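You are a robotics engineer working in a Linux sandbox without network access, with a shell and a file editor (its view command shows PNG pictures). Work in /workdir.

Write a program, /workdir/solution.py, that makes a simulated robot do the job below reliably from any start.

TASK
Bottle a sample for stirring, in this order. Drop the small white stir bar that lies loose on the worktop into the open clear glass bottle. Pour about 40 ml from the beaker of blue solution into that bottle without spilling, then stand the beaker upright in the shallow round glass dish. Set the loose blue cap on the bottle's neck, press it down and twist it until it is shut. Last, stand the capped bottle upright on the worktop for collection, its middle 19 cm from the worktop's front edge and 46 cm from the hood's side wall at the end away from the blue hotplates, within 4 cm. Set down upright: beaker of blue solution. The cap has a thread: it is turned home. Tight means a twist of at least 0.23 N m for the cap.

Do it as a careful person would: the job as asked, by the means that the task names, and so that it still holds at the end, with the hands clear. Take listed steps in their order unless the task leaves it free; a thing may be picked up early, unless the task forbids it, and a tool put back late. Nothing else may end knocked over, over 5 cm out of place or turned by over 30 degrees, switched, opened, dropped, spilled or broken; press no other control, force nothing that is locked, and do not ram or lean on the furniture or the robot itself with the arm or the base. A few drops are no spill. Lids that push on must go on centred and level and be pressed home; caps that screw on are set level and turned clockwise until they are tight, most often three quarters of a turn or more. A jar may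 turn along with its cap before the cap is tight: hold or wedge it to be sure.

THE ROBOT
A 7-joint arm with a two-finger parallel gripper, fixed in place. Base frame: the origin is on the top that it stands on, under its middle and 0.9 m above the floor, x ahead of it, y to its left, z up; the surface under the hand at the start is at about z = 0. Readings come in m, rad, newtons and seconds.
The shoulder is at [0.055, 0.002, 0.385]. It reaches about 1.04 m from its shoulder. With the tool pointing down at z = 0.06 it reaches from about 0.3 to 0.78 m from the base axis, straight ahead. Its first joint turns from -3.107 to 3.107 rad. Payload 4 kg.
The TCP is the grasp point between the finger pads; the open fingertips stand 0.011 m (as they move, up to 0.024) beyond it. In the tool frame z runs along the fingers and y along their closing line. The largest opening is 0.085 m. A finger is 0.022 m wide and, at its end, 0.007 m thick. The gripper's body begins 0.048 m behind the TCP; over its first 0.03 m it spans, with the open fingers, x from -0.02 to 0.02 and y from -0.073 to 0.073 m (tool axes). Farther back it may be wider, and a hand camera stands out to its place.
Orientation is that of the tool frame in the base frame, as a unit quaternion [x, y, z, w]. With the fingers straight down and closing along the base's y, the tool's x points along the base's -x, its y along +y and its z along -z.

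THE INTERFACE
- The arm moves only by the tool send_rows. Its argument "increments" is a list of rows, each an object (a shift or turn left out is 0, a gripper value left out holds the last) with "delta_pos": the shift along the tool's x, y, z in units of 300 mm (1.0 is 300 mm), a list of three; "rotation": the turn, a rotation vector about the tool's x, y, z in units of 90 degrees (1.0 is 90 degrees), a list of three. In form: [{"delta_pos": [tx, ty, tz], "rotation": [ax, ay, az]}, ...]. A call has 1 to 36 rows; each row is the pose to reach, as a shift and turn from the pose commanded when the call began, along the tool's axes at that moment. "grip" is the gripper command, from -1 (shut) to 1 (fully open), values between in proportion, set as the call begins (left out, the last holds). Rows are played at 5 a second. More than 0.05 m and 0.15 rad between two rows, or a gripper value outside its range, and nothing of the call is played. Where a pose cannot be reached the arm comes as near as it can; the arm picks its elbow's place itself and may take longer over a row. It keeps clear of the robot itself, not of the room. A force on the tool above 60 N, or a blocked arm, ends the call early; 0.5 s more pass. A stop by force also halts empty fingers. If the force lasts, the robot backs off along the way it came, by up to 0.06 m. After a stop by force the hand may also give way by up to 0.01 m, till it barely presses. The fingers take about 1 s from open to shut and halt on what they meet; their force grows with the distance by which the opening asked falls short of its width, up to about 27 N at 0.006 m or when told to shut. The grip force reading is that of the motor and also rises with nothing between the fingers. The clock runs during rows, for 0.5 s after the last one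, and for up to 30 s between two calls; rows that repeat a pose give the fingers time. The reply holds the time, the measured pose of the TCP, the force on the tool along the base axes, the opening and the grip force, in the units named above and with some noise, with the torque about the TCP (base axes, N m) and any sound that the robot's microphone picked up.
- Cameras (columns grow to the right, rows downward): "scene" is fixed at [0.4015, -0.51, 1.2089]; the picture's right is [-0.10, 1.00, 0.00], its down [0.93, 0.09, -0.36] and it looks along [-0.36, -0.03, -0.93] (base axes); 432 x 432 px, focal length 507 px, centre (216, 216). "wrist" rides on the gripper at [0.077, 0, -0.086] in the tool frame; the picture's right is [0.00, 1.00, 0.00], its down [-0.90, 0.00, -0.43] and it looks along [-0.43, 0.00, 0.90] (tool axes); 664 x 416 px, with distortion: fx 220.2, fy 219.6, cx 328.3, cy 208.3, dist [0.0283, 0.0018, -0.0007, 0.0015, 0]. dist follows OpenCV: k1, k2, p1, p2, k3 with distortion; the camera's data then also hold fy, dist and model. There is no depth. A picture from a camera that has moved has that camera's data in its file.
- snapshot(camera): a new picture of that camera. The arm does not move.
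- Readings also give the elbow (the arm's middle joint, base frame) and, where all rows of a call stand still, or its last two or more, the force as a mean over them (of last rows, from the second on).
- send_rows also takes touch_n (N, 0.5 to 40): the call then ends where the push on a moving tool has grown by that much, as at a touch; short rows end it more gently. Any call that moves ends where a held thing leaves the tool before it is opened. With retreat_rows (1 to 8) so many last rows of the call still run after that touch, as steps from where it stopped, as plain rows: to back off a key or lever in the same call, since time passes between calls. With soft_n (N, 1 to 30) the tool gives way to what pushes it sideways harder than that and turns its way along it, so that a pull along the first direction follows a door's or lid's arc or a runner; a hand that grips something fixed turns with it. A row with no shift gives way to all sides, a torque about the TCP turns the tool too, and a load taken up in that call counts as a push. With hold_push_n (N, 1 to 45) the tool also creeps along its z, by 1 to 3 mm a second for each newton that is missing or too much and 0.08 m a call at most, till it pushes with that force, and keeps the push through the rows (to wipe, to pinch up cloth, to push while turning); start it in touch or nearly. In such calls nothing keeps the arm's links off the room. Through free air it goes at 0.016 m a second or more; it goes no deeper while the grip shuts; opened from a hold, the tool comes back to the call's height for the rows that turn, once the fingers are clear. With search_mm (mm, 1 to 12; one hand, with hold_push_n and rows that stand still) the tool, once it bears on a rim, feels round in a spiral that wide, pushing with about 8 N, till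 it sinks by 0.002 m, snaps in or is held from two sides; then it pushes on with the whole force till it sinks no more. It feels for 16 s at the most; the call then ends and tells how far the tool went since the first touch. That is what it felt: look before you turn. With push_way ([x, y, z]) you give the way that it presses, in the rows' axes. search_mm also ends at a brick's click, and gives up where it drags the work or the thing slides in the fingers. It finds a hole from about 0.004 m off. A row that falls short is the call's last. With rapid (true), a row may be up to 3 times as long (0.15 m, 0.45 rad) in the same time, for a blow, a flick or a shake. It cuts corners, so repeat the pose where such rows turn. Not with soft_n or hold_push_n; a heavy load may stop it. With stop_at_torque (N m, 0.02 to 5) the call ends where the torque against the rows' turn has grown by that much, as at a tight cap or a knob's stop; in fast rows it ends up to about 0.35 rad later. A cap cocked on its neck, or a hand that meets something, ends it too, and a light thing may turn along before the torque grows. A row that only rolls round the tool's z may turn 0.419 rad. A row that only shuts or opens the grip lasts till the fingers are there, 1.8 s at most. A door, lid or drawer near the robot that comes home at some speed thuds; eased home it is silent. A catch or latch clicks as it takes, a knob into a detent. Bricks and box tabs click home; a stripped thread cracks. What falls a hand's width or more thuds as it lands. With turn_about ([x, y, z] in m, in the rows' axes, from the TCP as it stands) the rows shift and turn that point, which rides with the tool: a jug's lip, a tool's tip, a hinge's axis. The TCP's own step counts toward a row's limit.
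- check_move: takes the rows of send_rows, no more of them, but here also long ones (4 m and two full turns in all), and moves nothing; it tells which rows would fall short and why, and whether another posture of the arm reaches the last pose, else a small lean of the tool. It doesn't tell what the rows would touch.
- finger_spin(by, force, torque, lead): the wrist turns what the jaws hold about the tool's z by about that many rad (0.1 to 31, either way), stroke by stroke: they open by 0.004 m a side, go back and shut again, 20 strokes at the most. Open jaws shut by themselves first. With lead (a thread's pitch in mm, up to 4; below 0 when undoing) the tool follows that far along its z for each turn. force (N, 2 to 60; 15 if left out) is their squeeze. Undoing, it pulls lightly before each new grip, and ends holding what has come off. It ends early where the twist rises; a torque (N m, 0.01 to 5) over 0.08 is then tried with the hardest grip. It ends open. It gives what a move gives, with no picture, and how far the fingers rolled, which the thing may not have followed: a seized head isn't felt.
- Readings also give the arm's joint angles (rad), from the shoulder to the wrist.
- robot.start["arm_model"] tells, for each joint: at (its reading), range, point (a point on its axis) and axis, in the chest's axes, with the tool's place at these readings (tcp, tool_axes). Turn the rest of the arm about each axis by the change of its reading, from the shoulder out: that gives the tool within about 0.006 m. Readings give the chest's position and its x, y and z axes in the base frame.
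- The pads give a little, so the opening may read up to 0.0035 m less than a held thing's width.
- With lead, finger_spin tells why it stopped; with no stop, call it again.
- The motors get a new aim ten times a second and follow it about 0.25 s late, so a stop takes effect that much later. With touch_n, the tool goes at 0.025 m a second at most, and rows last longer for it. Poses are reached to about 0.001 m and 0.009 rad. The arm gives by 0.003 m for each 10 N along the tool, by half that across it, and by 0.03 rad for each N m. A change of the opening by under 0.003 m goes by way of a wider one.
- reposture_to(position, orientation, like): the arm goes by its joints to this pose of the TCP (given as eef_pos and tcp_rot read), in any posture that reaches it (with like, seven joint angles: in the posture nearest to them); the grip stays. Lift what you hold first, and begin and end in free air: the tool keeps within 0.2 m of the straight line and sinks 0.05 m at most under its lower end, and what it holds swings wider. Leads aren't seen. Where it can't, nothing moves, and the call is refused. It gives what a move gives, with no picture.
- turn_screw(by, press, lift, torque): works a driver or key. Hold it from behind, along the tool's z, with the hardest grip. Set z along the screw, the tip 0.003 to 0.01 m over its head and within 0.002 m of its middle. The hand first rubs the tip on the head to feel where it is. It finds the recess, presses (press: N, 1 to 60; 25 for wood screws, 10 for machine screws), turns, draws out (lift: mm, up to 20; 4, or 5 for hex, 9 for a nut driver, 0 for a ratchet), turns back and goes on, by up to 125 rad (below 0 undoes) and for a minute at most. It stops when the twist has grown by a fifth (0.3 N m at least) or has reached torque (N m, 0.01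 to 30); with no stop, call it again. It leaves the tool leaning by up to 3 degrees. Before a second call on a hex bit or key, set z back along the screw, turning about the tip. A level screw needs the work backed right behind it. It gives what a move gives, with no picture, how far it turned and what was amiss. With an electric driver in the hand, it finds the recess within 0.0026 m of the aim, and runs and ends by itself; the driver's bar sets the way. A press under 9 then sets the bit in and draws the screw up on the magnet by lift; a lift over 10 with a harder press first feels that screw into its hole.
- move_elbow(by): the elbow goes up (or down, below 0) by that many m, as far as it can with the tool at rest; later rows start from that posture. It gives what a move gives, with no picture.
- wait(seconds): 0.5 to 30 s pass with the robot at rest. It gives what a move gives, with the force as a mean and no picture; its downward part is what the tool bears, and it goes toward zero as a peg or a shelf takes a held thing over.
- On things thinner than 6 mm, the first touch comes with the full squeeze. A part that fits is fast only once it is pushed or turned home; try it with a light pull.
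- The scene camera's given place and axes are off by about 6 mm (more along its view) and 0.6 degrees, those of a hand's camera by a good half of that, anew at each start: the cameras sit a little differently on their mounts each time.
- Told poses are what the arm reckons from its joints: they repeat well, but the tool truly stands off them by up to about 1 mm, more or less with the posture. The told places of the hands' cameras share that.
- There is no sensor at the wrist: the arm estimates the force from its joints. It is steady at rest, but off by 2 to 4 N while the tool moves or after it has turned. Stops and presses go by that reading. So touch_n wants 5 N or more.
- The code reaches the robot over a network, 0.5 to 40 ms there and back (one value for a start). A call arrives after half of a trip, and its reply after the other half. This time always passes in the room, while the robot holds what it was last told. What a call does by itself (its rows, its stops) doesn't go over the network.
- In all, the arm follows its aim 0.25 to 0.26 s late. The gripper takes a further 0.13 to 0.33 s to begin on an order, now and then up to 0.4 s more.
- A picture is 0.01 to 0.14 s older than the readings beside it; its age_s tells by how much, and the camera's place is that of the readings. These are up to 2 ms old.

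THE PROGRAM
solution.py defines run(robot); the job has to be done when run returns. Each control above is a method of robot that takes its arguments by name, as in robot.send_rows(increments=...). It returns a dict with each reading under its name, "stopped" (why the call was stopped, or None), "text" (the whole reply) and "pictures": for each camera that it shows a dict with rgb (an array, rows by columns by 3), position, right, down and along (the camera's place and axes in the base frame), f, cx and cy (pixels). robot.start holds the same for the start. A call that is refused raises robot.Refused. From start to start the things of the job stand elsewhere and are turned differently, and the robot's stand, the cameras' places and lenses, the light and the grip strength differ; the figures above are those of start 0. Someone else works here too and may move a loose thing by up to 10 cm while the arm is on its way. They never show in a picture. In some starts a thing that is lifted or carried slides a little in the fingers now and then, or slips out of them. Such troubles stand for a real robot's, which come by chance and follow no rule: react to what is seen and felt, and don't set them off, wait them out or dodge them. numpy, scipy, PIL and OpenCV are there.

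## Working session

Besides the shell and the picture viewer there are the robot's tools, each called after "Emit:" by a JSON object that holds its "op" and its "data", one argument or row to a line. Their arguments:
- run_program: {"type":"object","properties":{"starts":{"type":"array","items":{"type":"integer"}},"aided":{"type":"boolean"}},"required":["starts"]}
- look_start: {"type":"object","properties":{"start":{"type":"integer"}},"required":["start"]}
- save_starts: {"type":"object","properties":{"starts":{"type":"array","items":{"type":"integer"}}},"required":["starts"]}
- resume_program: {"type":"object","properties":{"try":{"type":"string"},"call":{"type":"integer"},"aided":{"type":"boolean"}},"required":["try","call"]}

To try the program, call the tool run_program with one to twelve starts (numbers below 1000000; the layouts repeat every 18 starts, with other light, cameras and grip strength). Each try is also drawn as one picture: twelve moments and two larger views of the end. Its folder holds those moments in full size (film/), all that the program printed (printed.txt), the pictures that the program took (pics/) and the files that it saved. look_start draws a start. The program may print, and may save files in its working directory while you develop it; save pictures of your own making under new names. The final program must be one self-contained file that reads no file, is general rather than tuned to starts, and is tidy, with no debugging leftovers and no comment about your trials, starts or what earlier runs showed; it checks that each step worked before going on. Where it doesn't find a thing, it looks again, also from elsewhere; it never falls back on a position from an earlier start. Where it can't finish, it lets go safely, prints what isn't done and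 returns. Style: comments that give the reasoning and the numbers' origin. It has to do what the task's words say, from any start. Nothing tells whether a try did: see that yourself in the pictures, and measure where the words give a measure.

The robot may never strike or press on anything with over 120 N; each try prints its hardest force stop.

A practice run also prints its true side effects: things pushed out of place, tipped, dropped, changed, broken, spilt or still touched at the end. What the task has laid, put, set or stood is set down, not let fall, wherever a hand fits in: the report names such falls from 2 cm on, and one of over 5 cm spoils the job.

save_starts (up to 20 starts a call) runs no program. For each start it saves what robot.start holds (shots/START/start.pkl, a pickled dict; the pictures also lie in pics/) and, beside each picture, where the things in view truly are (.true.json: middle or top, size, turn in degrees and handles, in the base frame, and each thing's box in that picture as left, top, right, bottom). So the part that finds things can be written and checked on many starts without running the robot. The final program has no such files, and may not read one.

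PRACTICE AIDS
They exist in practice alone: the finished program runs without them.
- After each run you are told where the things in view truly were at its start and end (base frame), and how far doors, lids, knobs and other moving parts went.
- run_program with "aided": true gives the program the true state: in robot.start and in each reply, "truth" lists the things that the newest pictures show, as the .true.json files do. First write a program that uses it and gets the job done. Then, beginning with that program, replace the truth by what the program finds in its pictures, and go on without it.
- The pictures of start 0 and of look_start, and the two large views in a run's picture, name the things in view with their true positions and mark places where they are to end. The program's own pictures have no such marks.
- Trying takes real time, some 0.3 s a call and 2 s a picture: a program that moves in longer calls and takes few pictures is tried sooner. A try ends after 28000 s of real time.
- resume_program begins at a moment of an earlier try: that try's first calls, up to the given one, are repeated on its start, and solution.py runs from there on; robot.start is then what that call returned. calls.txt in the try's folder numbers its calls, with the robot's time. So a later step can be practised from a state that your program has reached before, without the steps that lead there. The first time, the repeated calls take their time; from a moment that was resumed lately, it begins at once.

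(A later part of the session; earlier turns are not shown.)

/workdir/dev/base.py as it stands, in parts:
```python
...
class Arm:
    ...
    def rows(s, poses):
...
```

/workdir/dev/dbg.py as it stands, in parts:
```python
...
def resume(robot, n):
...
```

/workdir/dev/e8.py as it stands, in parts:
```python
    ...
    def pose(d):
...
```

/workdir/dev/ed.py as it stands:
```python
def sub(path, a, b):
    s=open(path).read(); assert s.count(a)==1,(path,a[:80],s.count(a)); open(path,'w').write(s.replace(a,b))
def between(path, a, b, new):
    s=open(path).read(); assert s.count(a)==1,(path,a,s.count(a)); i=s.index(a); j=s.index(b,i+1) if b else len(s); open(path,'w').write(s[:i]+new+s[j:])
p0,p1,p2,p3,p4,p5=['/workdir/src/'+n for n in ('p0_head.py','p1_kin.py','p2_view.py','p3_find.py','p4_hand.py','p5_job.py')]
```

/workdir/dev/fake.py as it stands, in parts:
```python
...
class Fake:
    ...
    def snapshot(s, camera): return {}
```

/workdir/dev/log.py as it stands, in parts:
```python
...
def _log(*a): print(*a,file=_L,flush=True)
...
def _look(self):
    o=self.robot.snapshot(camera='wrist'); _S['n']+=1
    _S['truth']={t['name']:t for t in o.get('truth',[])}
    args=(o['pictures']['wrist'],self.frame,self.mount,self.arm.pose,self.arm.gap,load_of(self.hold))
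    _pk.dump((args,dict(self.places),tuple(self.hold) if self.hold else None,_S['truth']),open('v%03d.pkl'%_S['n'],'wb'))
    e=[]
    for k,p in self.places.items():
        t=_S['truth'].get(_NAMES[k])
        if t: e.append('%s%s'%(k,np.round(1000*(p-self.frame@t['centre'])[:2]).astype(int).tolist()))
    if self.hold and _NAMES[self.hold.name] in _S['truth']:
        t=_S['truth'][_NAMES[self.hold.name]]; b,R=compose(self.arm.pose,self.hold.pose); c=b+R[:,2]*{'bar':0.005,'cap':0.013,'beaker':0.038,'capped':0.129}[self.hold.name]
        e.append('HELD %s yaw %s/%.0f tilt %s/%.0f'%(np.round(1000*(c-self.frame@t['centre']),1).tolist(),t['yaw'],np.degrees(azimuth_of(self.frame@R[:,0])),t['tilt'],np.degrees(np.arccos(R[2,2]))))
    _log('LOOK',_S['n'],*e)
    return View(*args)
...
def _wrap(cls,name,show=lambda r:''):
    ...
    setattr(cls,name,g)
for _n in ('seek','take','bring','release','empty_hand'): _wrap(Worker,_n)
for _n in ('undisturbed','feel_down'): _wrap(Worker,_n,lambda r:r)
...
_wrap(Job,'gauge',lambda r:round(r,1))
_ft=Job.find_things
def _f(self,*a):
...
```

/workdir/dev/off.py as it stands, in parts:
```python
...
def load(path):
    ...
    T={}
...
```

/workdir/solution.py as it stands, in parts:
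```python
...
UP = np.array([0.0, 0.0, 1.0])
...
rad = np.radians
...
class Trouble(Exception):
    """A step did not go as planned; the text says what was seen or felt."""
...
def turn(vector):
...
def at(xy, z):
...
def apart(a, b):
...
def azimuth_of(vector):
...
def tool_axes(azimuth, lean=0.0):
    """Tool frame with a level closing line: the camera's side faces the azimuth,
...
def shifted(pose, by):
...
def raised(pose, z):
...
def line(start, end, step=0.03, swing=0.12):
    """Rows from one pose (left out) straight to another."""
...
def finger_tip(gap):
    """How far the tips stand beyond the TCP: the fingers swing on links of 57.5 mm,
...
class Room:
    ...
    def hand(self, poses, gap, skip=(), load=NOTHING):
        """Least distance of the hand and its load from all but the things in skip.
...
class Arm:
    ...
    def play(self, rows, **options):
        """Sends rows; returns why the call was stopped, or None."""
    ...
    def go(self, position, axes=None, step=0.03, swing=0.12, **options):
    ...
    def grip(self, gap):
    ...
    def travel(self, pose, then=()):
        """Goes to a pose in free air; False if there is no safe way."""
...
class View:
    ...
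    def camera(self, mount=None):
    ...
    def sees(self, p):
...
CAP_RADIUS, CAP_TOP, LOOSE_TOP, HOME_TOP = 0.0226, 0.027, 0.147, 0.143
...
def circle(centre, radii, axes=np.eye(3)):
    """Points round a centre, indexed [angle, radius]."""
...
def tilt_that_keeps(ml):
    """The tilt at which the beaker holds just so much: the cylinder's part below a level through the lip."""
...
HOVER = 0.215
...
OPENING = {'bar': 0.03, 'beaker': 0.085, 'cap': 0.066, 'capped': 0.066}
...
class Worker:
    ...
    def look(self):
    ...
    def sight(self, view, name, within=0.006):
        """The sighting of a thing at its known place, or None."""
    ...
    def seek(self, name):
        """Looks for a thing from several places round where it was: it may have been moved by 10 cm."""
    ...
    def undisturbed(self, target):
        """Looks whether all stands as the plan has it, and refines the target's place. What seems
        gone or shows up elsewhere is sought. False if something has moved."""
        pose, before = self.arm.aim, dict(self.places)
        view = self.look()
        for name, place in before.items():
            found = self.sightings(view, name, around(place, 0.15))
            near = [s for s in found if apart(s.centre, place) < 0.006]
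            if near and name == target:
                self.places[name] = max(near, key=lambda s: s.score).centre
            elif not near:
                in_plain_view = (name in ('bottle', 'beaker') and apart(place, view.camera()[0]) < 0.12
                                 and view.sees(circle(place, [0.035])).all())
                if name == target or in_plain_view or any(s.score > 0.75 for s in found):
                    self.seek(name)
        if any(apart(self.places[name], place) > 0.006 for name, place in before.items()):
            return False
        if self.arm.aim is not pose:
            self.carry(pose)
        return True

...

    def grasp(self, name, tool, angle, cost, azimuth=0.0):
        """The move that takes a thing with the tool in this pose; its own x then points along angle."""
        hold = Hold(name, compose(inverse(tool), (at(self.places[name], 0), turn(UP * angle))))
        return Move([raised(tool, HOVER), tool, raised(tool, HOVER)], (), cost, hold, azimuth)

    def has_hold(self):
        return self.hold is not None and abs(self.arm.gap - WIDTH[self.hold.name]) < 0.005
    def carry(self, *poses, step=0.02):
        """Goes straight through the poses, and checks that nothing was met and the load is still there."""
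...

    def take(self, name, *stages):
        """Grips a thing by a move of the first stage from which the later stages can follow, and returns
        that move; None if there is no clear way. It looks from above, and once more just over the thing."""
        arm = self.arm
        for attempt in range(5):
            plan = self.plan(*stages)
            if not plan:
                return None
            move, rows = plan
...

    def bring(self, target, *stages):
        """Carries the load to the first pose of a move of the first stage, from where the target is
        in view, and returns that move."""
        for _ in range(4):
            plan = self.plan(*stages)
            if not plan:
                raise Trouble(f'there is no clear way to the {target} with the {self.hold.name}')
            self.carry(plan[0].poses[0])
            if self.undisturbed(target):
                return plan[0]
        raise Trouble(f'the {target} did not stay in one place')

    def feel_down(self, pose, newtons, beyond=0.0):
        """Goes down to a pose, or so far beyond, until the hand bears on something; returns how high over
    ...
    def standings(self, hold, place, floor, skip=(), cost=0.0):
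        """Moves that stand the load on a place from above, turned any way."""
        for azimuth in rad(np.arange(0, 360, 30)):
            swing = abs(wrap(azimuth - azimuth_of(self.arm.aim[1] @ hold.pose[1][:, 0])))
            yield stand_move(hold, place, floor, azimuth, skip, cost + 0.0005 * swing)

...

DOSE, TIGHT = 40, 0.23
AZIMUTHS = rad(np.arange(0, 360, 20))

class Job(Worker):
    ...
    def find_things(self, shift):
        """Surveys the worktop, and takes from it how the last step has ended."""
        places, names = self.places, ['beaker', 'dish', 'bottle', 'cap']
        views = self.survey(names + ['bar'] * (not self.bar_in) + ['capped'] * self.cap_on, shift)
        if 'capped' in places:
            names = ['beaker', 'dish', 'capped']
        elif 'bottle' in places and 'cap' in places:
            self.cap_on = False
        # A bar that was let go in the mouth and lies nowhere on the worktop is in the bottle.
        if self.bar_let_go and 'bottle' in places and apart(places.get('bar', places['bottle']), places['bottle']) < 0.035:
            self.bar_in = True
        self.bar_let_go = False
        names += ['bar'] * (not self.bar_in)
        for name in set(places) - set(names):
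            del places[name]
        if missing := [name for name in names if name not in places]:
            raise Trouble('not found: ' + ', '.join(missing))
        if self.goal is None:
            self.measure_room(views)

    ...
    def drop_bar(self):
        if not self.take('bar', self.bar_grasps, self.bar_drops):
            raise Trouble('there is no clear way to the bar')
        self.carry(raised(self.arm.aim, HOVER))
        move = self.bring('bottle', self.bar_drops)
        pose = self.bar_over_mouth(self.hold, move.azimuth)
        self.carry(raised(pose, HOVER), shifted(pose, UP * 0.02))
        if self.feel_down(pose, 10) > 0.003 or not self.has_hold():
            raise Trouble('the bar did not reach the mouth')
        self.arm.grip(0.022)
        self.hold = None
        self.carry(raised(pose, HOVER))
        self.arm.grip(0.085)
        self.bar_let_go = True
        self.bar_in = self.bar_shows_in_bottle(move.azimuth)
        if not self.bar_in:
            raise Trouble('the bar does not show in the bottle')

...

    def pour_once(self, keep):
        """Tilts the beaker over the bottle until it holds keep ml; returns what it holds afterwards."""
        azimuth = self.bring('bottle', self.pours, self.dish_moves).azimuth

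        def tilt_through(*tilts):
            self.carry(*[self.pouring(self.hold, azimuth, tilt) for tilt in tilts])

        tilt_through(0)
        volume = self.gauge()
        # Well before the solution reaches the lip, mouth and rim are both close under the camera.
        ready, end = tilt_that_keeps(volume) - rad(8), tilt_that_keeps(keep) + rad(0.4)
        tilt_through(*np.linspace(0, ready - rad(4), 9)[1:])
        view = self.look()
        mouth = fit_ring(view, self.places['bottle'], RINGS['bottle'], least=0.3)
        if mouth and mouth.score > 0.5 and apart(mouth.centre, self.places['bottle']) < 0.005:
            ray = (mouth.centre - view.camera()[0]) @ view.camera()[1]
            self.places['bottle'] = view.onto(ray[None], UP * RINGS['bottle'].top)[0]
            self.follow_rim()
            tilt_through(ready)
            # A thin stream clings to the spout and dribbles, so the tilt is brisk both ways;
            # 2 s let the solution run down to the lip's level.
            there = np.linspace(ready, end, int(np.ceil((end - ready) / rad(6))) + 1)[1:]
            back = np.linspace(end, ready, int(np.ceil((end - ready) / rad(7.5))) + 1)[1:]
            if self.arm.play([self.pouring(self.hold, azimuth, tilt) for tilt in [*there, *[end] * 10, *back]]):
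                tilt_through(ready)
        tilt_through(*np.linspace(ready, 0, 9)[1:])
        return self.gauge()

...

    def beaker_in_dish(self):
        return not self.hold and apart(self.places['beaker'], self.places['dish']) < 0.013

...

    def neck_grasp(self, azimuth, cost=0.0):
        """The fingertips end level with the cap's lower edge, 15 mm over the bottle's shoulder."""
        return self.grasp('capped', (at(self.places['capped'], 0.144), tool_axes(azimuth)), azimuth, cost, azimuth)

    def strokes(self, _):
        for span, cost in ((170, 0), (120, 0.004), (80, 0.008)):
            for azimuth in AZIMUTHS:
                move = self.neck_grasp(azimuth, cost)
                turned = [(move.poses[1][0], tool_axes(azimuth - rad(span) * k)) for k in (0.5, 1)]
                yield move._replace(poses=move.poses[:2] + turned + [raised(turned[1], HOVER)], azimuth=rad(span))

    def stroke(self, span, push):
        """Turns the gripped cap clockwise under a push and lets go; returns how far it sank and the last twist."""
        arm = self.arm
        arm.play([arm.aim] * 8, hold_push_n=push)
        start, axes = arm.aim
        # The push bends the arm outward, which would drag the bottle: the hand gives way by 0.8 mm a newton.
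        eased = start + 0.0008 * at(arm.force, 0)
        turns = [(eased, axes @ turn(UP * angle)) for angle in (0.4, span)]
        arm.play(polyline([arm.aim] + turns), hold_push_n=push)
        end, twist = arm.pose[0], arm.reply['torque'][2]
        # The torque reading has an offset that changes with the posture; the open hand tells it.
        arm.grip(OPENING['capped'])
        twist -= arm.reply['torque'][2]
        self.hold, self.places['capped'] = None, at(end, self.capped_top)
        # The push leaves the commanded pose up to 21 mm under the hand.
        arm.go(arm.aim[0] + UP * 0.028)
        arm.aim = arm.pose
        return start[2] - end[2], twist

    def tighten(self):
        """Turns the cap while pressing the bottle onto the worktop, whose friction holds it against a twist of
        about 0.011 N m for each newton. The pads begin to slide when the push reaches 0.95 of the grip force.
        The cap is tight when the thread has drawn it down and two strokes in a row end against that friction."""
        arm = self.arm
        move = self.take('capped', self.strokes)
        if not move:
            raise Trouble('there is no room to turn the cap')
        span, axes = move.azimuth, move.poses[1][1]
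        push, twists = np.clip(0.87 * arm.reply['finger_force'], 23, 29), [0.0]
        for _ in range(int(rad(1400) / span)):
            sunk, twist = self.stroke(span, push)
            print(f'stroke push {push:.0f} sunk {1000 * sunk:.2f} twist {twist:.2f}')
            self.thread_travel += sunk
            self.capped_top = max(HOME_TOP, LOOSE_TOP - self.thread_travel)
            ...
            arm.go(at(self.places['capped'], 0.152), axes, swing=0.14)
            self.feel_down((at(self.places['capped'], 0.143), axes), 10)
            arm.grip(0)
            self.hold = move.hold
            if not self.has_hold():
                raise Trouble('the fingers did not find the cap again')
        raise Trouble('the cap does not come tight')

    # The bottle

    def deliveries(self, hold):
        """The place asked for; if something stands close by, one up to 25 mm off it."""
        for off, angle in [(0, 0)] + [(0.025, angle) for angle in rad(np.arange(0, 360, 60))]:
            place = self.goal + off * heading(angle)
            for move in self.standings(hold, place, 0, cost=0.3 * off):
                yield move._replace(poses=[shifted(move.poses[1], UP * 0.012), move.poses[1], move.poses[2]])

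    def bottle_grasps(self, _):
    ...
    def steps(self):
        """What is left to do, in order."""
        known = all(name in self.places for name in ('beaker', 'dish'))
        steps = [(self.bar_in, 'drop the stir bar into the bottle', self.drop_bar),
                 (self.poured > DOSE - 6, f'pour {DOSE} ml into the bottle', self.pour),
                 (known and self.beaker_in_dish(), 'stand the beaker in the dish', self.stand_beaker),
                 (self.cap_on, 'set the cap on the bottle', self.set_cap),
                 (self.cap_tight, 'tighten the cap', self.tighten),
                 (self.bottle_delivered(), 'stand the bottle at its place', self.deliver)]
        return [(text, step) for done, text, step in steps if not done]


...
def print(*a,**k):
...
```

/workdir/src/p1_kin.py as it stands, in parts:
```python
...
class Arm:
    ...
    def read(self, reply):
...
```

```bash
cd /workdir && cat > dev/exp_top.py <<'EOF'
def run(robot):
    a, room, F = resume(robot, 7)
    def show(tag):
        o = robot.snapshot(camera='wrist'); T={t['name']:t for t in o['truth']}
        c,b=T.get('cap'),T.get('sample bottle'); R=a.pose[1]
        print(tag, 'p',np.round(a.pose[0],4),'az %.1f'%np.degrees(azimuth_of(R[:,0])),'F',np.round(a.force,1),'T',a.reply['torque'],'gap',a.gap,a.reply['finger_force'],
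              'cap',c and (np.round(F@c['centre'],4),c['yaw'],c['tilt']),'bottle',b and (np.round(F@b['centre'],4),b['yaw'],b['tilt']), a.reply['stopped'])
        return c
    c=show('begin'); place=F@c['centre']
    axes=tool_axes(rad(100))
    a.go(at(place,0.19)); a.go(at(place,0.19),axes,swing=0.14); a.grip(0.026); show('over')
    a.go(at(place,0.172)); show('near')
    a.go(at(place,0.16),step=0.002,touch_n=8); show('touch')
    a.play([a.aim]*8,hold_push_n=40); show('push')
    a.play([a.aim]*5,hold_push_n=40); show('push')
    for k in range(12):
        p,r=a.aim
        if k==0: p=p+0.0008*at(a.force,0)
        a.play(line(a.aim,(p,r@turn(UP*rad(13))),0.03,0.08)+[(p,r@turn(UP*rad(13)))]*2,hold_push_n=40); show('turn %d'%k)
    a.go(at(a.pose[0],0.2)); show('up')
EOF
cat src/p0*.py src/p1*.py dev/dbg.py dev/exp_top.py > solution.py
```

```text
(no output)
```

Emit:
{"op": "resume_program", "data": {
  "try": "019_start7",
  "call": 131,
  "aided": true
}}

```text
start 7: the program ran to its end; ended at 304 s after 39 calls; force stops 0; side effects: none; picture: runs/020_start7/film.png
truly, at the start (base frame, m): long stir bar middle [-0.101, 0.559, 0.005], turned -75.0 degrees; sample bottle middle [0.032, 0.562, 0.068], turned -82.0 degrees; beaker of blue solution middle [0.002, 0.781, 0.038], turned 143.0 degrees; glass dish middle [-0.047, 0.899, 0.007], turned -145.0 degrees; hood worktop front top [0.015, 0.46, 0.0], turned -90.0 degrees
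truly, at the end (base frame, m): sample bottle middle [0.037, 0.567, 0.068], turned -145.0 degrees; beaker of blue solution middle [-0.047, 0.9, 0.042], turned -91.0 degrees; glass dish middle [-0.047, 0.899, 0.007], turned -145.0 degrees; hood worktop front top [0.015, 0.46, 0.0], turned -90.0 degrees; cap middle [0.037, 0.567, 0.129], turned 135.0 degrees; conical flask middle [0.21, 0.43, 0.073], turned -90.0 degrees; teaspoon middle [0.18, 0.8, 0.007], turned -85.0 degrees; lab beaker middle [0.21, 0.31, 0.048], turned -50.0 degrees; cork ring middle [0.335, 0.57, 0.015], turned -90.0 degrees; sponge middle [0.325, 0.685, 0.016]; salt jar middle [0.31, 0.825, 0.047], turned -90.0 degrees; water valve middle [-0.193, 0.42, -0.148], turned to 0.0 degrees (shut 0.0, open 180.0); digital scale tare button middle [0.174, 0.915, 0.019], slid to -0.0 (shut 0.0, open 0.002); beaker of water middle [0.21, 0.2, 0.048], turned -90.0 degrees; test tube middle [0.454, 0.549, 0.079], turned 158.0 degrees; test tube middle [0.454, 0.579, 0.079], turned 158.0 degrees
truly, parts that move: water valve turns from 0 (shut) to 180 (open) degrees: 0 at the start, 0 to 0 on the way, 0 at the end; digital scale tare button slides from 0 (shut) to 2 (open) mm: -0 at the start, -0 to -0 on the way, -0 at the end; hood fan switch turns from -11 (shut) to 11 (open) degrees: 11 at the start, 11 to 11 on the way, 11 at the end; nitrogen valve turns from 0 (shut) to 180 (open) degrees: 0 at the start, 0 to 0 on the way, 0 at the end; hood light switch turns from -11 (shut) to 11 (open) degrees: 11 at the start, 11 to 11 on the way, 11 at the end
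.129]), -83.0, 0) bottle (array([0.032, 0.562, 0.068]), -83.0, 0) None
turn 1 p [0.0329 0.562  0.1654] az 74.3 F [ 0.2 -3.  39.4] T [-0.32, 0.09, -0.08] gap 0.0285 4.3 cap (array([0.032, 0.562, 0.129]), -96.0, 0) bottle (array([0.032, 0.562, 0.068]), -83.0, 0) None
turn 2 p [0.0327 0.562  0.1653] az 61.3 F [-0.6 -3.1 40.1] T [-0.43, -0.03, -0.12] gap 0.0285 5.4 cap (array([0.032, 0.562, 0.129]), -109.0, 0) bottle (array([0.032, 0.562, 0.068]), -83.0, 0) None
turn 3 p [0.0331 0.5616 0.165 ] az 48.3 F [ 1.4 -4.7 39.6] T [-0.23, 0.36, -0.03] gap 0.0288 5.2 cap (array([0.032, 0.562, 0.129]), -122.0, 0) bottle (array([0.032, 0.562, 0.068]), -83.0, 0) None
turn 4 p [0.033  0.5617 0.1649] az 35.4 F [ 1.5 -5.6 41.4] T [-0.11, 0.34, -0.02] gap 0.0288 5.3 cap (array([0.032, 0.563, 0.129]), -135.0, 0) bottle (array([0.032, 0.563, 0.068]), -83.0, 0) None
turn 5 p [0.0326 0.5612 0.1645] az 22.7 F [ 1.  -5.  39.4] T [-0.01, 0.32, 0.06] gap 0.0288 5.7 cap (array([0.032, 0.563, 0.129]), -148.0, 0) bottle (array([0.032, 0.563, 0.068]), -83.0, 0) None
turn 6 p [0.032  0.5619 0.1645] az 9.6 F [-0.2 -3.4 39.3] T [-0.33, 0.08, 0.14] gap 0.0293 7.2 cap (array([0.031, 0.564, 0.129]), -161.0, 0) bottle (array([0.031, 0.564, 0.068]), -88.0, 0) None
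turn 7 p [0.0312 0.564  0.1642] az -3.0 F [ 0.8 -2.  39.6] T [-0.05, 0.4, 0.23] gap 0.03 9.5 cap (array([0.03 , 0.566, 0.129]), -173.0, 0) bottle (array([0.03 , 0.566, 0.068]), -98.0, 0) None
turn 8 p [0.0332 0.5649 0.1641] az -16.1 F [ 0.   0.5 40.4] T [0.05, 0.02, 0.05] gap 0.0305 9.5 cap (array([0.033, 0.568, 0.129]), 174.0, 0) bottle (array([0.033, 0.568, 0.068]), -111.0, 0) None
turn 9 p [0.0343 0.5649 0.1639] az -29.1 F [ 2.4 -1.7 40.9] T [0.05, -0.18, 0.12] gap 0.0307 10.4 cap (array([0.035, 0.568, 0.129]), 161.0, 0) bottle (array([0.035, 0.568, 0.068]), -123.0, 0) None
turn 10 p [0.035  0.5653 0.164 ] az -42.0 F [ 3.7  1.3 40.3] T [-0.14, -0.05, 0.17] gap 0.03 8.8 cap (array([0.036, 0.568, 0.129]), 149.0, 0) bottle (array([0.035, 0.568, 0.068]), -131.0, 0) None
turn 11 p [0.0358 0.5649 0.1642] az -55.2 F [ 4.   0.8 39.9] T [-0.27, -0.22, 0.15] gap 0.0295 8.2 cap (array([0.037, 0.567, 0.129]), 136.0, 0) bottle (array([0.037, 0.567, 0.068]), -144.0, 0) None
up p [0.0337 0.555  0.1685] az -55.5 F [ 1.1 -0.4  1.5] T [0.01, 0.19, -0.05] gap 0.0405 0.0 cap (array([0.037, 0.567, 0.129]), 135.0, 0) bottle (array([0.037, 0.567, 0.068]), -145.0, 0) stopped in row 3: the held thing left the tool; the commanded pose is now the measured one
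```

```bash
cd /workdir && cut -c1-260 runs/020_start7/printed.txt | head -8; cat > /tmp/a.py <<'EOF'
exec(open('/workdir/dev/off.py').read())
import glob
for run in ['018_start6','019_start0','019_start7','019_start13','019_start17']:
    out=[]
    for f in sorted(glob.glob(f'runs/{run}/v*.pkl')):
        T=pickle.load(open(f,'rb'))[3]
        if 'cap' in T and 'sample bottle' in T and T['cap']['centre'][2]>0.1: out.append((f[-7:-4],T['cap']['yaw'],T['sample bottle']['yaw'],(T['cap']['yaw']-T['sample bottle']['yaw'])%360,T['cap']['centre'][2]))
    print(run,out)
print(T['cap'])
EOF
python3 /tmp/a.py
```

```text
begin p [0.0324 0.5584 0.1498] az -70.0 F [ 0.2 -1.3  2.1] T [0.26, -0.01, 0.02] gap 0.0655 0.1 cap (array([0.032, 0.562, 0.13 ]), -70.0, 0) bottle (array([0.032, 0.562, 0.068]), -83.0, 0) None
over p [0.0319 0.5619 0.1902] az 100.2 F [ 0.  -0.1 -1.3] T [-0.02, -0.05, 0.0] gap 0.0255 0.0 cap (array([0.032, 0.562, 0.13 ]), -70.0, 0) bottle (array([0.032, 0.562, 0.068]), -83.0, 0) None
near p [0.0322 0.5622 0.1719] az 100.2 F [ 0.1 -0.1  0.2] T [0.07, -0.05, 0.02] gap 0.0255 0.1 cap (array([0.032, 0.562, 0.13 ]), -70.0, 0) bottle (array([0.032, 0.562, 0.068]), -83.0, 0) None
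touch p [0.0321 0.5617 0.1661] az 100.2 F [ 0.4 -0.1  1.3] T [-0.08, 0.12, -0.03] gap 0.0255 0.1 cap (array([0.032, 0.562, 0.13 ]), -70.0, 0) bottle (array([0.032, 0.562, 0.068]), -83.0, 0) stopped in row 7: the force on the tool changed by as much as was aske
push p [0.0318 0.5648 0.1661] az 100.2 F [ 1.1 -7.2 30.5] T [-0.82, 0.0, 0.01] gap 0.0285 5.0 cap (array([0.031, 0.565, 0.13 ]), -70.0, 1) bottle (array([0.032, 0.563, 0.069]), -83.0, 1) None
push p [0.0318 0.5648 0.166 ] az 100.2 F [ 1.4 -9.4 40. ] T [-0.86, 0.04, 0.01] gap 0.0285 5.5 cap (array([0.031, 0.564, 0.13 ]), -70.0, 1) bottle (array([0.032, 0.563, 0.068]), -83.0, 1) None
turn 0 p [0.0319 0.562  0.1656] az 87.3 F [ 0.5 -1.9 39.2] T [-0.5, -0.07, -0.02] gap 0.0285 4.8 cap (array([0.032, 0.562, 0.129]), -83.0, 0) bottle (array([0.032, 0.562, 0.068]), -83.0, 0) None
turn 1 p [0.0329 0.562  0.1654] az 74.3 F [ 0.2 -3.  39.4] T [-0.32, 0.09, -0.08] gap 0.0285 4.3 cap (array([0.032, 0.562, 0.129]), -96.0, 0) bottle (array([0.032, 0.562, 0.068]), -83.0, 0) None
018_start6 [('046', -90.0, 170.0, 100.0, 0.203), ('047', -90.0, 171.0, 99.0, 0.133), ('048', -90.0, 171.0, 99.0, 0.133), ('049', 179.0, 143.0, 36.0, 0.129), ('050', 179.0, 143.0, 36.0, 0.129), ('051', 179.0, 143.0, 36.0, 0.129)]
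019_start0 [('060', 90.0, 71.0, 19.0, 0.202), ('061', 90.0, 71.0, 19.0, 0.133), ('062', 90.0, 71.0, 19.0, 0.133), ('063', 132.0, 173.0, 319.0, 0.129), ('064', 132.0, 173.0, 319.0, 0.129), ('065', 132.0, 173.0, 319.0, 0.129), ('066', 132.0, 173.0, 319.0, 0.129), ('067', 132.0, 173.0, 319.0, 0.129), ('068', 132.0, 173.0, 319.0, 0.129), ('069', 132.0, 173.0, 319.0, 0.129), ('070', 132.0, 173.0, 319.0, 0.129), ('071', 132.0, 173.0, 319.0, 0.129), ('072', 132.0, 173.0, 319.0, 0.129), ('075', 132.0, 173.0, 319.0, 0.129), ('076', 132.0, 173.0, 319.0, 0.129), ('077', 132.0, 173.0, 319.0, 0.129), ('078', 132.0, 173.0, 319.0, 0.129)]
019_start7 [('034', -90.0, -82.0, 352.0, 0.202), ('035', -90.0, -82.0, 352.0, 0.133), ('036', -90.0, -82.0, 352.0, 0.133), ('037', -30.0, 38.0, 292.0, 0.129), ('038', -30.0, 38.0, 292.0, 0.129), ('039', -30.0, 38.0, 292.0, 0.129)]
019_start13 [('038', -90.0, -106.0, 16.0, 0.202), ('039', -90.0, -106.0, 16.0, 0.133), ('040', -90.0, -106.0, 16.0, 0.133), ('041', -33.0, 13.0, 314.0, 0.129), ('042', -33.0, 13.0, 314.0, 0.129), ('043', -33.0, 13.0, 314.0, 0.129)]
019_start17 [('055', -90.0, -179.0, 89.0, 0.202), ('056', -90.0, -179.0, 89.0, 0.133), ('057', -90.0, -179.0, 89.0, 0.133), ('058', -48.0, -70.0, 22.0, 0.129), ('059', -48.0, -70.0, 22.0, 0.129), ('060', -48.0, -70.0, 22.0, 0.129)]
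{'name': 'cap', 'centre': [0.02, 0.605, 0.129], 'size': [0.047, 0.047, 0.026], 'yaw': -48.0, 'tilt': 0, 'foot_top_z': [0.116, 0.142]}
```

```bash
cd /workdir && cat > dev/exp_top.py <<'EOF'
def run(robot):
    a, room, F = resume(robot, 7)
    def show(tag):
        o = robot.snapshot(camera='wrist'); T={t['name']:t for t in o['truth']}
        c,b=T.get('cap'),T.get('sample bottle'); R=a.pose[1]
        print(tag, np.round(1000*a.pose[0],1),'az %.0f'%np.degrees(azimuth_of(R[:,0])),'F',np.round(a.force,0),'Tz',a.reply['torque'][2],a.gap,
              np.round(1000*F@b['centre'])[:2],b['yaw'],b['tilt'],'rel',360+(352-(c['yaw']-b['yaw'])+180)%360-180, (a.reply['stopped'] or '')[:30])
        return c
    c=show('begin'); place=F@c['centre']
    axes=tool_axes(rad(100))
    a.go(at(place,0.19)); a.go(at(place,0.19),axes,swing=0.14); a.grip(0.026)
    a.go(at(place,0.172))
    a.go(at(place,0.16),step=0.002,touch_n=8); show('touch')
    for push in (15,30,42):
        a.play([a.aim]*8,hold_push_n=push); show('push')
        a.play([shifted(a.aim,0.0008*at(a.force,0))]*3,hold_push_n=push); show('ease')
    def roll(deg,swing,**o):
        p,r=a.aim
        return a.play(line(a.aim,(p,r@turn(UP*rad(deg))),0.03,swing),hold_push_n=42,**o)
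    roll(40,0.1); show('pre')
    for t in (0.1,0.15,0.2,0.25,0.3,0.35,0.4):
        roll(50,0.0245,stop_at_torque=t); show('t %.2f'%t)
        roll(-50,0.1); roll(10,0.05); show('   back')
EOF
cat src/p0*.py src/p1*.py dev/dbg.py dev/exp_top.py > solution.py
```

```text
(no output)
```

Emit:
{"op": "resume_program", "data": {
  "try": "019_start7",
  "call": 131,
  "aided": true
}}

```text
start 7: the program ran to its end; ended at 368 s after 56 calls; force stops 0; side effects: bottle clear/cap is still touched; picture: runs/021_start7/film.png
truly, at the start (base frame, m): long stir bar middle [-0.101, 0.559, 0.005], turned -75.0 degrees; sample bottle middle [0.032, 0.562, 0.068], turned -82.0 degrees; beaker of blue solution middle [0.002, 0.781, 0.038], turned 143.0 degrees; glass dish middle [-0.047, 0.899, 0.007], turned -145.0 degrees; hood worktop front top [0.015, 0.46, 0.0], turned -90.0 degrees
truly, at the end (base frame, m): sample bottle middle [0.049, 0.614, 0.068], turned -16.0 degrees; beaker of blue solution middle [-0.047, 0.9, 0.042], turned -91.0 degrees; glass dish middle [-0.047, 0.899, 0.007], turned -145.0 degrees; hood worktop front top [0.015, 0.46, 0.0], turned -90.0 degrees; cap middle [0.049, 0.614, 0.129], turned -96.0 degrees; conical flask middle [0.21, 0.43, 0.073], turned -90.0 degrees; teaspoon middle [0.18, 0.8, 0.007], turned -85.0 degrees; sponge middle [0.325, 0.685, 0.016]; cork ring middle [0.335, 0.57, 0.015], turned -90.0 degrees; small funnel middle [0.33, 0.43, 0.048], turned -90.0 degrees; lab beaker middle [0.21, 0.31, 0.048], turned -50.0 degrees; bottle cap middle [0.45, 0.665, 0.127], turned -104.0 degrees; test tube middle [0.454, 0.579, 0.079], turned 158.0 degrees; test tube middle [0.454, 0.549,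 0.079], turned 158.0 degrees; ethyl acetate bottle middle [0.45, 0.665, 0.066], turned -104.0 degrees; test tube middle [0.458, 0.518, 0.079], turned 119.0 degrees
truly, parts that move: water valve turns from 0 (shut) to 180 (open) degrees: 0 at the start, 0 to 0 on the way, 0 at the end
begin [ 32.4 558.4 149.8] az -70 F [ 0. -1.  2.] Tz 0.02 0.0655 [ 32. 562.] -83.0 0 rel 339.0 
touch [ 32.1 561.7 166.3] az 100 F [ 1. -0.  1.] Tz -0.03 0.0255 [ 32. 562.] -83.0 0 rel 339.0 stopped in row 7: the force on
push [ 32.4 562.6 166.2] az 100 F [ 1. -3. 13.] Tz -0.01 0.026 [ 32. 562.] -83.0 0 rel 339.0 
ease [ 32.4 561.9 166. ] az 100 F [ 1. -1. 14.] Tz 0.02 0.026 [ 32. 562.] -83.0 0 rel 339.0 
push [ 32.3 562.4 165.7] az 100 F [ 2. -6. 29.] Tz 0.03 0.0275 [ 32. 562.] -83.0 0 rel 339.0 
ease [ 32.9 561.6 165.8] az 100 F [ 0.  1. 28.] Tz -0.03 0.0272 [ 32. 562.] -83.0 0 rel 339.0 
push [ 32.8 562.  165.5] az 100 F [ 1. -4. 40.] Tz -0.03 0.0288 [ 32. 562.] -83.0 0 rel 339.0 
ease [ 32.9 561.4 165.5] az 100 F [-0. -0. 41.] Tz 0.03 0.0288 [ 32. 562.] -83.0 0 rel 339.0 
pre [ 33.9 560.9 165.1] az 60 F [-1. -2. 42.] Tz -0.08 0.0293 [ 32. 562.] -83.0 0 rel 379.0 
t 0.10 [ 33.9 560.8 165.7] az 36 F [ 0. -2.  6.] Tz -0.12 0.0255 [ 32. 562.] -83.0 0 rel 405.0 stopped in row 20: the torque 
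   back [ 32.9 564.7 165.5] az 76 F [  2. -10.  43.] Tz -0.05 0.0285 [ 33. 565.] -79.0 0 rel 372.0 
t 0.15 [ 33.2 564.8 165.7] az 46 F [ 2. -2.  5.] Tz -0.11 0.026 [ 33. 566.] -80.0 0 rel 402.0 stopped in row 23: the held th
   back [ 33.9 568.7 165.6] az 86 F [  2. -11.  42.] Tz -0.07 0.0285 [ 34. 570.] -74.0 0 rel 369.0 
t 0.20 [ 33.5 569.7 165.5] az 38 F [ 1. -2.  5.] Tz -0.19 0.026 [ 34. 570.] -75.0 0 rel 415.0 stopped in row 36: the held th
   back [ 33.2 575.6 165.1] az 78 F [ 2. -8. 42.] Tz -0.03 0.0285 [ 38. 578.] -61.0 0 rel 402.0 
t 0.25 [ 33.  577.  165.7] az 58 F [ 2. -2.  6.] Tz -0.15 0.026 [ 38. 579.] -61.0 0 rel 422.0 stopped in row 16: the torque 
   back [ 33.4 589.  164.6] az 99 F [ 1.  0. 42.] Tz 0.38 0.0288 [ 39. 596.] -20.0 0 rel 428.0 
t 0.30 [ 39.4 586.5 165.1] az 48 F [ 8. -4. 43.] Tz 0.24 0.028 [ 45. 587.] -56.0 0 rel 432.0 
   back [ 31.9 589.  165.1] az 88 F [ 0.  1. 41.] Tz 0.36 0.028 [ 36. 593.] -16.0 0 rel 432.0 
t 0.35 [ 37.8 585.9 166. ] az 41 F [ 1. -2.  7.] Tz -0.06 0.026 [ 40. 587.] -52.0 1 rel 433.0 stopped in row 36: the held th
   back [ 38.2 597.5 165. ] az 82 F [ 2. -2. 44.] Tz 0.49 0.0285 [ 42. 603.] -18.0 0 rel 433.0 
t 0.40 [ 43.1 595.3 166.7] az 35 F [-0. -2.  9.] Tz -0.2 0.026 [ 46. 598.] -48.0 1 rel 432.0 stopped in row 35: the held th
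   back [ 44.9 606.7 164.9] az 76 F [ 1. -1. 42.] Tz 0.22 0.0288 [ 49. 614.] -16.0 0 rel 432.0
```

```bash
cd /workdir && cut -c1-200 runs/021_start7/printed.txt
```

```text
begin [ 32.4 558.4 149.8] az -70 F [ 0. -1.  2.] Tz 0.02 0.0655 [ 32. 562.] -83.0 0 rel 339.0 
touch [ 32.1 561.7 166.3] az 100 F [ 1. -0.  1.] Tz -0.03 0.0255 [ 32. 562.] -83.0 0 rel 339.0 stopped in row 7: the force on
push [ 32.4 562.6 166.2] az 100 F [ 1. -3. 13.] Tz -0.01 0.026 [ 32. 562.] -83.0 0 rel 339.0 
ease [ 32.4 561.9 166. ] az 100 F [ 1. -1. 14.] Tz 0.02 0.026 [ 32. 562.] -83.0 0 rel 339.0 
push [ 32.3 562.4 165.7] az 100 F [ 2. -6. 29.] Tz 0.03 0.0275 [ 32. 562.] -83.0 0 rel 339.0 
ease [ 32.9 561.6 165.8] az 100 F [ 0.  1. 28.] Tz -0.03 0.0272 [ 32. 562.] -83.0 0 rel 339.0 
push [ 32.8 562.  165.5] az 100 F [ 1. -4. 40.] Tz -0.03 0.0288 [ 32. 562.] -83.0 0 rel 339.0 
ease [ 32.9 561.4 165.5] az 100 F [-0. -0. 41.] Tz 0.03 0.0288 [ 32. 562.] -83.0 0 rel 339.0 
pre [ 33.9 560.9 165.1] az 60 F [-1. -2. 42.] Tz -0.08 0.0293 [ 32. 562.] -83.0 0 rel 379.0 
t 0.10 [ 33.9 560.8 165.7] az 36 F [ 0. -2.  6.] Tz -0.12 0.0255 [ 32. 562.] -83.0 0 rel 405.0 stopped in row 20: the torque 
   back [ 32.9 564.7 165.5] az 76 F [  2. -10.  43.] Tz -0.05 0.0285 [ 33. 565.] -79.0 0 rel 372.0 
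t 0.15 [ 33.2 564.8 165.7] az 46 F [ 2. -2.  5.] Tz -0.11 0.026 [ 33. 566.] -80.0 0 rel 402.0 stopped in row 23: the held th
   back [ 33.9 568.7 165.6] az 86 F [  2. -11.  42.] Tz -0.07 0.0285 [ 34. 570.] -74.0 0 rel 369.0 
t 0.20 [ 33.5 569.7 165.5] az 38 F [ 1. -2.  5.] Tz -0.19 0.026 [ 34. 570.] -75.0 0 rel 415.0 stopped in row 36: the held th
   back [ 33.2 575.6 165.1] az 78 F [ 2. -8. 42.] Tz -0.03 0.0285 [ 38. 578.] -61.0 0 rel 402.0 
t 0.25 [ 33.  577.  165.7] az 58 F [ 2. -2.  6.] Tz -0.15 0.026 [ 38. 579.] -61.0 0 rel 422.0 stopped in row 16: the torque 
   back [ 33.4 589.  164.6] az 99 F [ 1.  0. 42.] Tz 0.38 0.0288 [ 39. 596.] -20.0 0 rel 428.0 
t 0.30 [ 39.4 586.5 165.1] az 48 F [ 8. -4. 43.] Tz 0.24 0.028 [ 45. 587.] -56.0 0 rel 432.0 
   back [ 31.9 589.  165.1] az 88 F [ 0.  1. 41.] Tz 0.36 0.028 [ 36. 593.] -16.0 0 rel 432.0 
t 0.35 [ 37.8 585.9 166. ] az 41 F [ 1. -2.  7.] Tz -0.06 0.026 [ 40. 587.] -52.0 1 rel 433.0 stopped in row 36: the held th
   back [ 38.2 597.5 165. ] az 82 F [ 2. -2. 44.] Tz 0.49 0.0285 [ 42. 603.] -18.0 0 rel 433.0 
t 0.40 [ 43.1 595.3 166.7] az 35 F [-0. -2.  9.] Tz -0.2 0.026 [ 46. 598.] -48.0 1 rel 432.0 stopped in row 35: the held th
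   back [ 44.9 606.7 164.9] az 76 F [ 1. -1. 42.] Tz 0.22 0.0288 [ 49. 614.] -16.0 0 rel 432.0 
```

```bash
cd /workdir && cat > /tmp/e.py <<'EOF'
exec(open('/workdir/dev/ed.py').read())
between(p4, "    def take(self, name, *stages):", "    def bring(self", '''    def approach(self, name, *stages):
        """Brings the open hand over a thing, by a move of the first stage from which the later stages can follow,
        and returns that move; None if there is no clear way. It looks from above, and again just over the thing."""
        for attempt in range(5):
            plan = self.plan(*stages)
            if not plan:
                return None
            (move, rows), planned = plan, self.places[name]
            if not self.arm.travel(rows[0], rows[1:]):
                raise Trouble(f'there is no safe way over the {name}')
            self.arm.grip(OPENING[name])
            if not self.undisturbed(name):
                continue
            self.carry(shifted(move.poses[1], at(self.places[name] - planned, min(0.06, 0.205 - move.poses[1][0][2]))))
            if sighting := self.sight(self.look(), name):
                self.places[name] = sighting.centre
            elif attempt < 2:
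                self.seek(name)
                continue
            return move._replace(poses=[shifted(pose, at(self.places[name] - planned, 0)) for pose in move.poses])
        raise Trouble(f'the {name} did not stay in one place')

    def take(self, name, *stages):
        """Grips a thing; False if there is no clear way."""
        move = self.approach(name, *stages)
        if not move:
            return False
        if self.feel_down(move.poses[1], 10) > 0.003:
            raise Trouble(f'the fingers met something on the way down to the {name}')
        self.arm.grip(0)
        self.hold, self.taken_from = move.hold, self.places.pop(name)
        if not self.has_hold():
            raise Trouble(f'the fingers shut to {self.arm.gap * 1000:.0f} mm, which is not the {name}')
        return True

''')
sub(p4, '''            near = [s for s in found if apart(s.centre, place) < 0.006]
            if near and name == target:''', '''            # Seen at a slant, each millimetre of error in a thing's height shifts it by as much.
            distance = apart(place, view.camera()[0])
            near = [s for s in found if apart(s.centre, place) < 0.006 + 0.03 * distance * (name != target)]
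            if near and name == target:''')
sub(p4, '''                in_plain_view = (name in ('bottle', 'beaker') and apart(place, view.camera()[0]) < 0.12
                                 and view.sees(circle(place, [0.035])).all())
''', '''                in_plain_view = (name in ('bottle', 'beaker') and distance < 0.12
                                 and view.sees(circle(place, [0.035])).all())
''')
sub(p5, '''            self.bar_in = True
        self.bar_let_go = False
''', '''            self.bar_in = True
''')
sub(p5, '''            raise Trouble('there is no clear way to the bar')
''', '''            raise Trouble('there is no clear way to the bar')
        self.bar_let_go = False
''')
between(p5, "    def neck_grasp(self, azimuth", "    # The bottle\n", '''    def strokes(self, _):
        """Clockwise turns with the fingertips on the cap's top, as long as the arm has room for."""
        position = at(self.places['capped'], self.capped_top + finger_tip(TIPS_APART))
        for span, cost in ((170, 0), (120, 0.004), (80, 0.008)):
            for azimuth in AZIMUTHS:
                poses = [(position, tool_axes(azimuth - rad(span) * k)) for k in (0, 0.6, 0.8, 1)]
                yield self.grasp('capped', poses[0], azimuth, cost)._replace(
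                    poses=[raised(poses[0], HOVER), *poses, raised(poses[-1], HOVER)])

    def stroke(self, poses):
        """Presses the cap down and turns it through the poses; returns how far it sank and the twist on the last part."""
        arm = self.arm
        arm.grip(TIPS_APART)
        if abs(self.feel_down(poses[0], 8, 0.008)) > 0.006:
            raise Trouble("the fingertips did not meet the cap's top")
        # The push bends the arm outward, which would drag the bottle; so it is built up in
        # three steps, and after each the hand gives way to the side force by 0.8 mm a newton.
        eased = np.zeros(3)
        for push in (PUSH / 3, PUSH * 2 / 3, PUSH):
            arm.play([arm.aim] * 8, hold_push_n=push)
            give = 0.0008 * at(arm.force, 0)
            arm.play([shifted(arm.aim, give)] * 3, hold_push_n=push)
            eased += give
        start, twists = arm.pose[0], []
        for _, axes in poses[1:]:
            if stopped := arm.play(line(arm.aim, (arm.aim[0], axes)), hold_push_n=PUSH):
                raise Trouble(f'the turn was stopped: {stopped}')
            twists.append(arm.reply['torque'][2])
        end = arm.pose[0]
        # Back the way it was loaded. As the fingers spring back, the robot may take that for a lost load and stop.
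        arm.go(end - eased + UP * 0.0009 * PUSH, step=0.008)
        arm.aim = arm.pose
        arm.go(at(end, HOVER))
        self.places['capped'] = at(end, self.capped_top)
        # The torque reading has an offset that changes with the posture; the free hand tells it.
        return start[2] - end[2], np.mean(twists) - arm.reply['torque'][2]

    def tighten(self):
        """One hand cannot hold the bottle too, so the push does: the worktop's friction takes about 0.009 N m
        for each newton, 0.4 N m in all. Gripped from the side, the cap would slide through the pads at half that
        push. The cap is tight when the thread has drawn it down and two strokes in a row end against that friction."""
        twists = [0.0]
        for _ in range(14):
            move = self.approach('capped', self.strokes)
            if not move:
                raise Trouble('there is no room to turn the cap')
            sunk, twist = self.stroke(move.poses[1:-1])
            self.thread_travel += sunk
            self.capped_top = np.clip(LOOSE_TOP - self.thread_travel, HOME_TOP, LOOSE_TOP)
            twists.append(twist)
            if min(twists[-2:]) > 0.15 and max(twists[-2:]) > TIGHT + 0.02 and self.thread_travel > 0.002:
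                self.cap_tight = True
                return
        raise Trouble('the cap does not come tight')

''')
sub(p5, '''        for azimuth in rad(np.arange(0, 360, 30)):
            move = self.neck_grasp(azimuth)
''', '''        """By the cap, with the fingertips level with its lower edge, 15 mm over the bottle's shoulder."""
        for azimuth in rad(np.arange(0, 360, 30)):
            move = self.grasp('capped', (at(self.places['capped'], 0.144), tool_axes(azimuth)), azimuth, 0)
''')
sub(p5, "DOSE, TIGHT = 40, 0.23\n", """DOSE, LEAST_DOSE, TIGHT = 40, 35, 0.23
# The cap is turned by the fingertips on its top (45 mm across), with nearly the most that hold_push_n gives.
TIPS_APART, PUSH = 0.025, 44
""")
sub(p5, '''    def pour_once(self, keep):
        """Tilts the beaker over the bottle until it holds keep ml; returns what it holds afterwards."""
''', '''    def pour_once(self, end):
        """Tilts the beaker over the bottle as far as end; returns the ml that it holds afterwards."""
''')
sub(p5, '''        ready, end = tilt_that_keeps(volume) - rad(8), tilt_that_keeps(keep) + rad(0.4)
''', '''        ready = tilt_that_keeps(volume) - rad(8)
''')
between(p5, "        for _ in range(4):\n            self.poured", "    def beaker_in_dish", '''        # The solution stands a little over the lip when it stops running, which takes 0.4 degrees more.
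        extra = rad(0.4)
        for _ in range(4):
            self.poured = self.full - volume
            if self.poured >= LEAST_DOSE:
                return
            end = tilt_that_keeps(self.full - DOSE) + extra
            before, volume = volume, self.pour_once(end)
            # A short pour tells by how much the beaker lags behind the hand.
            if before - volume > 2:
                extra = np.clip(end - tilt_that_keeps(volume), 0, rad(4))
        raise Trouble(f'only {self.poured:.0f} ml are poured')

''')
sub(p5, "(self.poured > DOSE - 6, f'pour", "(self.poured >= LEAST_DOSE, f'pour")
sub(p4, '''    def grasp(self, name, tool, angle, cost, azimuth=0.0):''', '''    def grasp(self, name, tool, angle, cost):''')
sub(p4, '''(), cost, hold, azimuth)

    def has_hold''', '''(), cost, hold, angle)

    def has_hold''')
sub('/workdir/dev/log.py', "('seek','take','bring','release','empty_hand')", "('seek','approach','bring','release','empty_hand')")
sub('/workdir/dev/log.py', "_ft=Job.find_things", """_wrap(Job,'stroke',lambda r:'sunk %.2f twist %.2f'%(1000*r[0],r[1]))
_ft=Job.find_things""")
sub('/workdir/dev/log.py', "    _log('LOOK',_S['n'],*e)", """    c,b=_S['truth'].get('cap'),_S['truth'].get('sample bottle')
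    if c and b and c['centre'][2]>0.1: e.append('REL %d z %s'%((b['yaw']-c['yaw'])%360,c['centre'][2]))
    _log('LOOK',_S['n'],*e)""")
EOF
python3 /tmp/e.py && cat src/p*.py dev/log.py > solution.py && python3 -c "import ast;ast.parse(open('solution.py').read())" && python3 -m pyflakes solution.py 2>/dev/null | head; nproc; free -g | head -2
```

```text
2
               total        used        free      shared  buff/cache   available
Mem:               3           0           3           0           0           3
```

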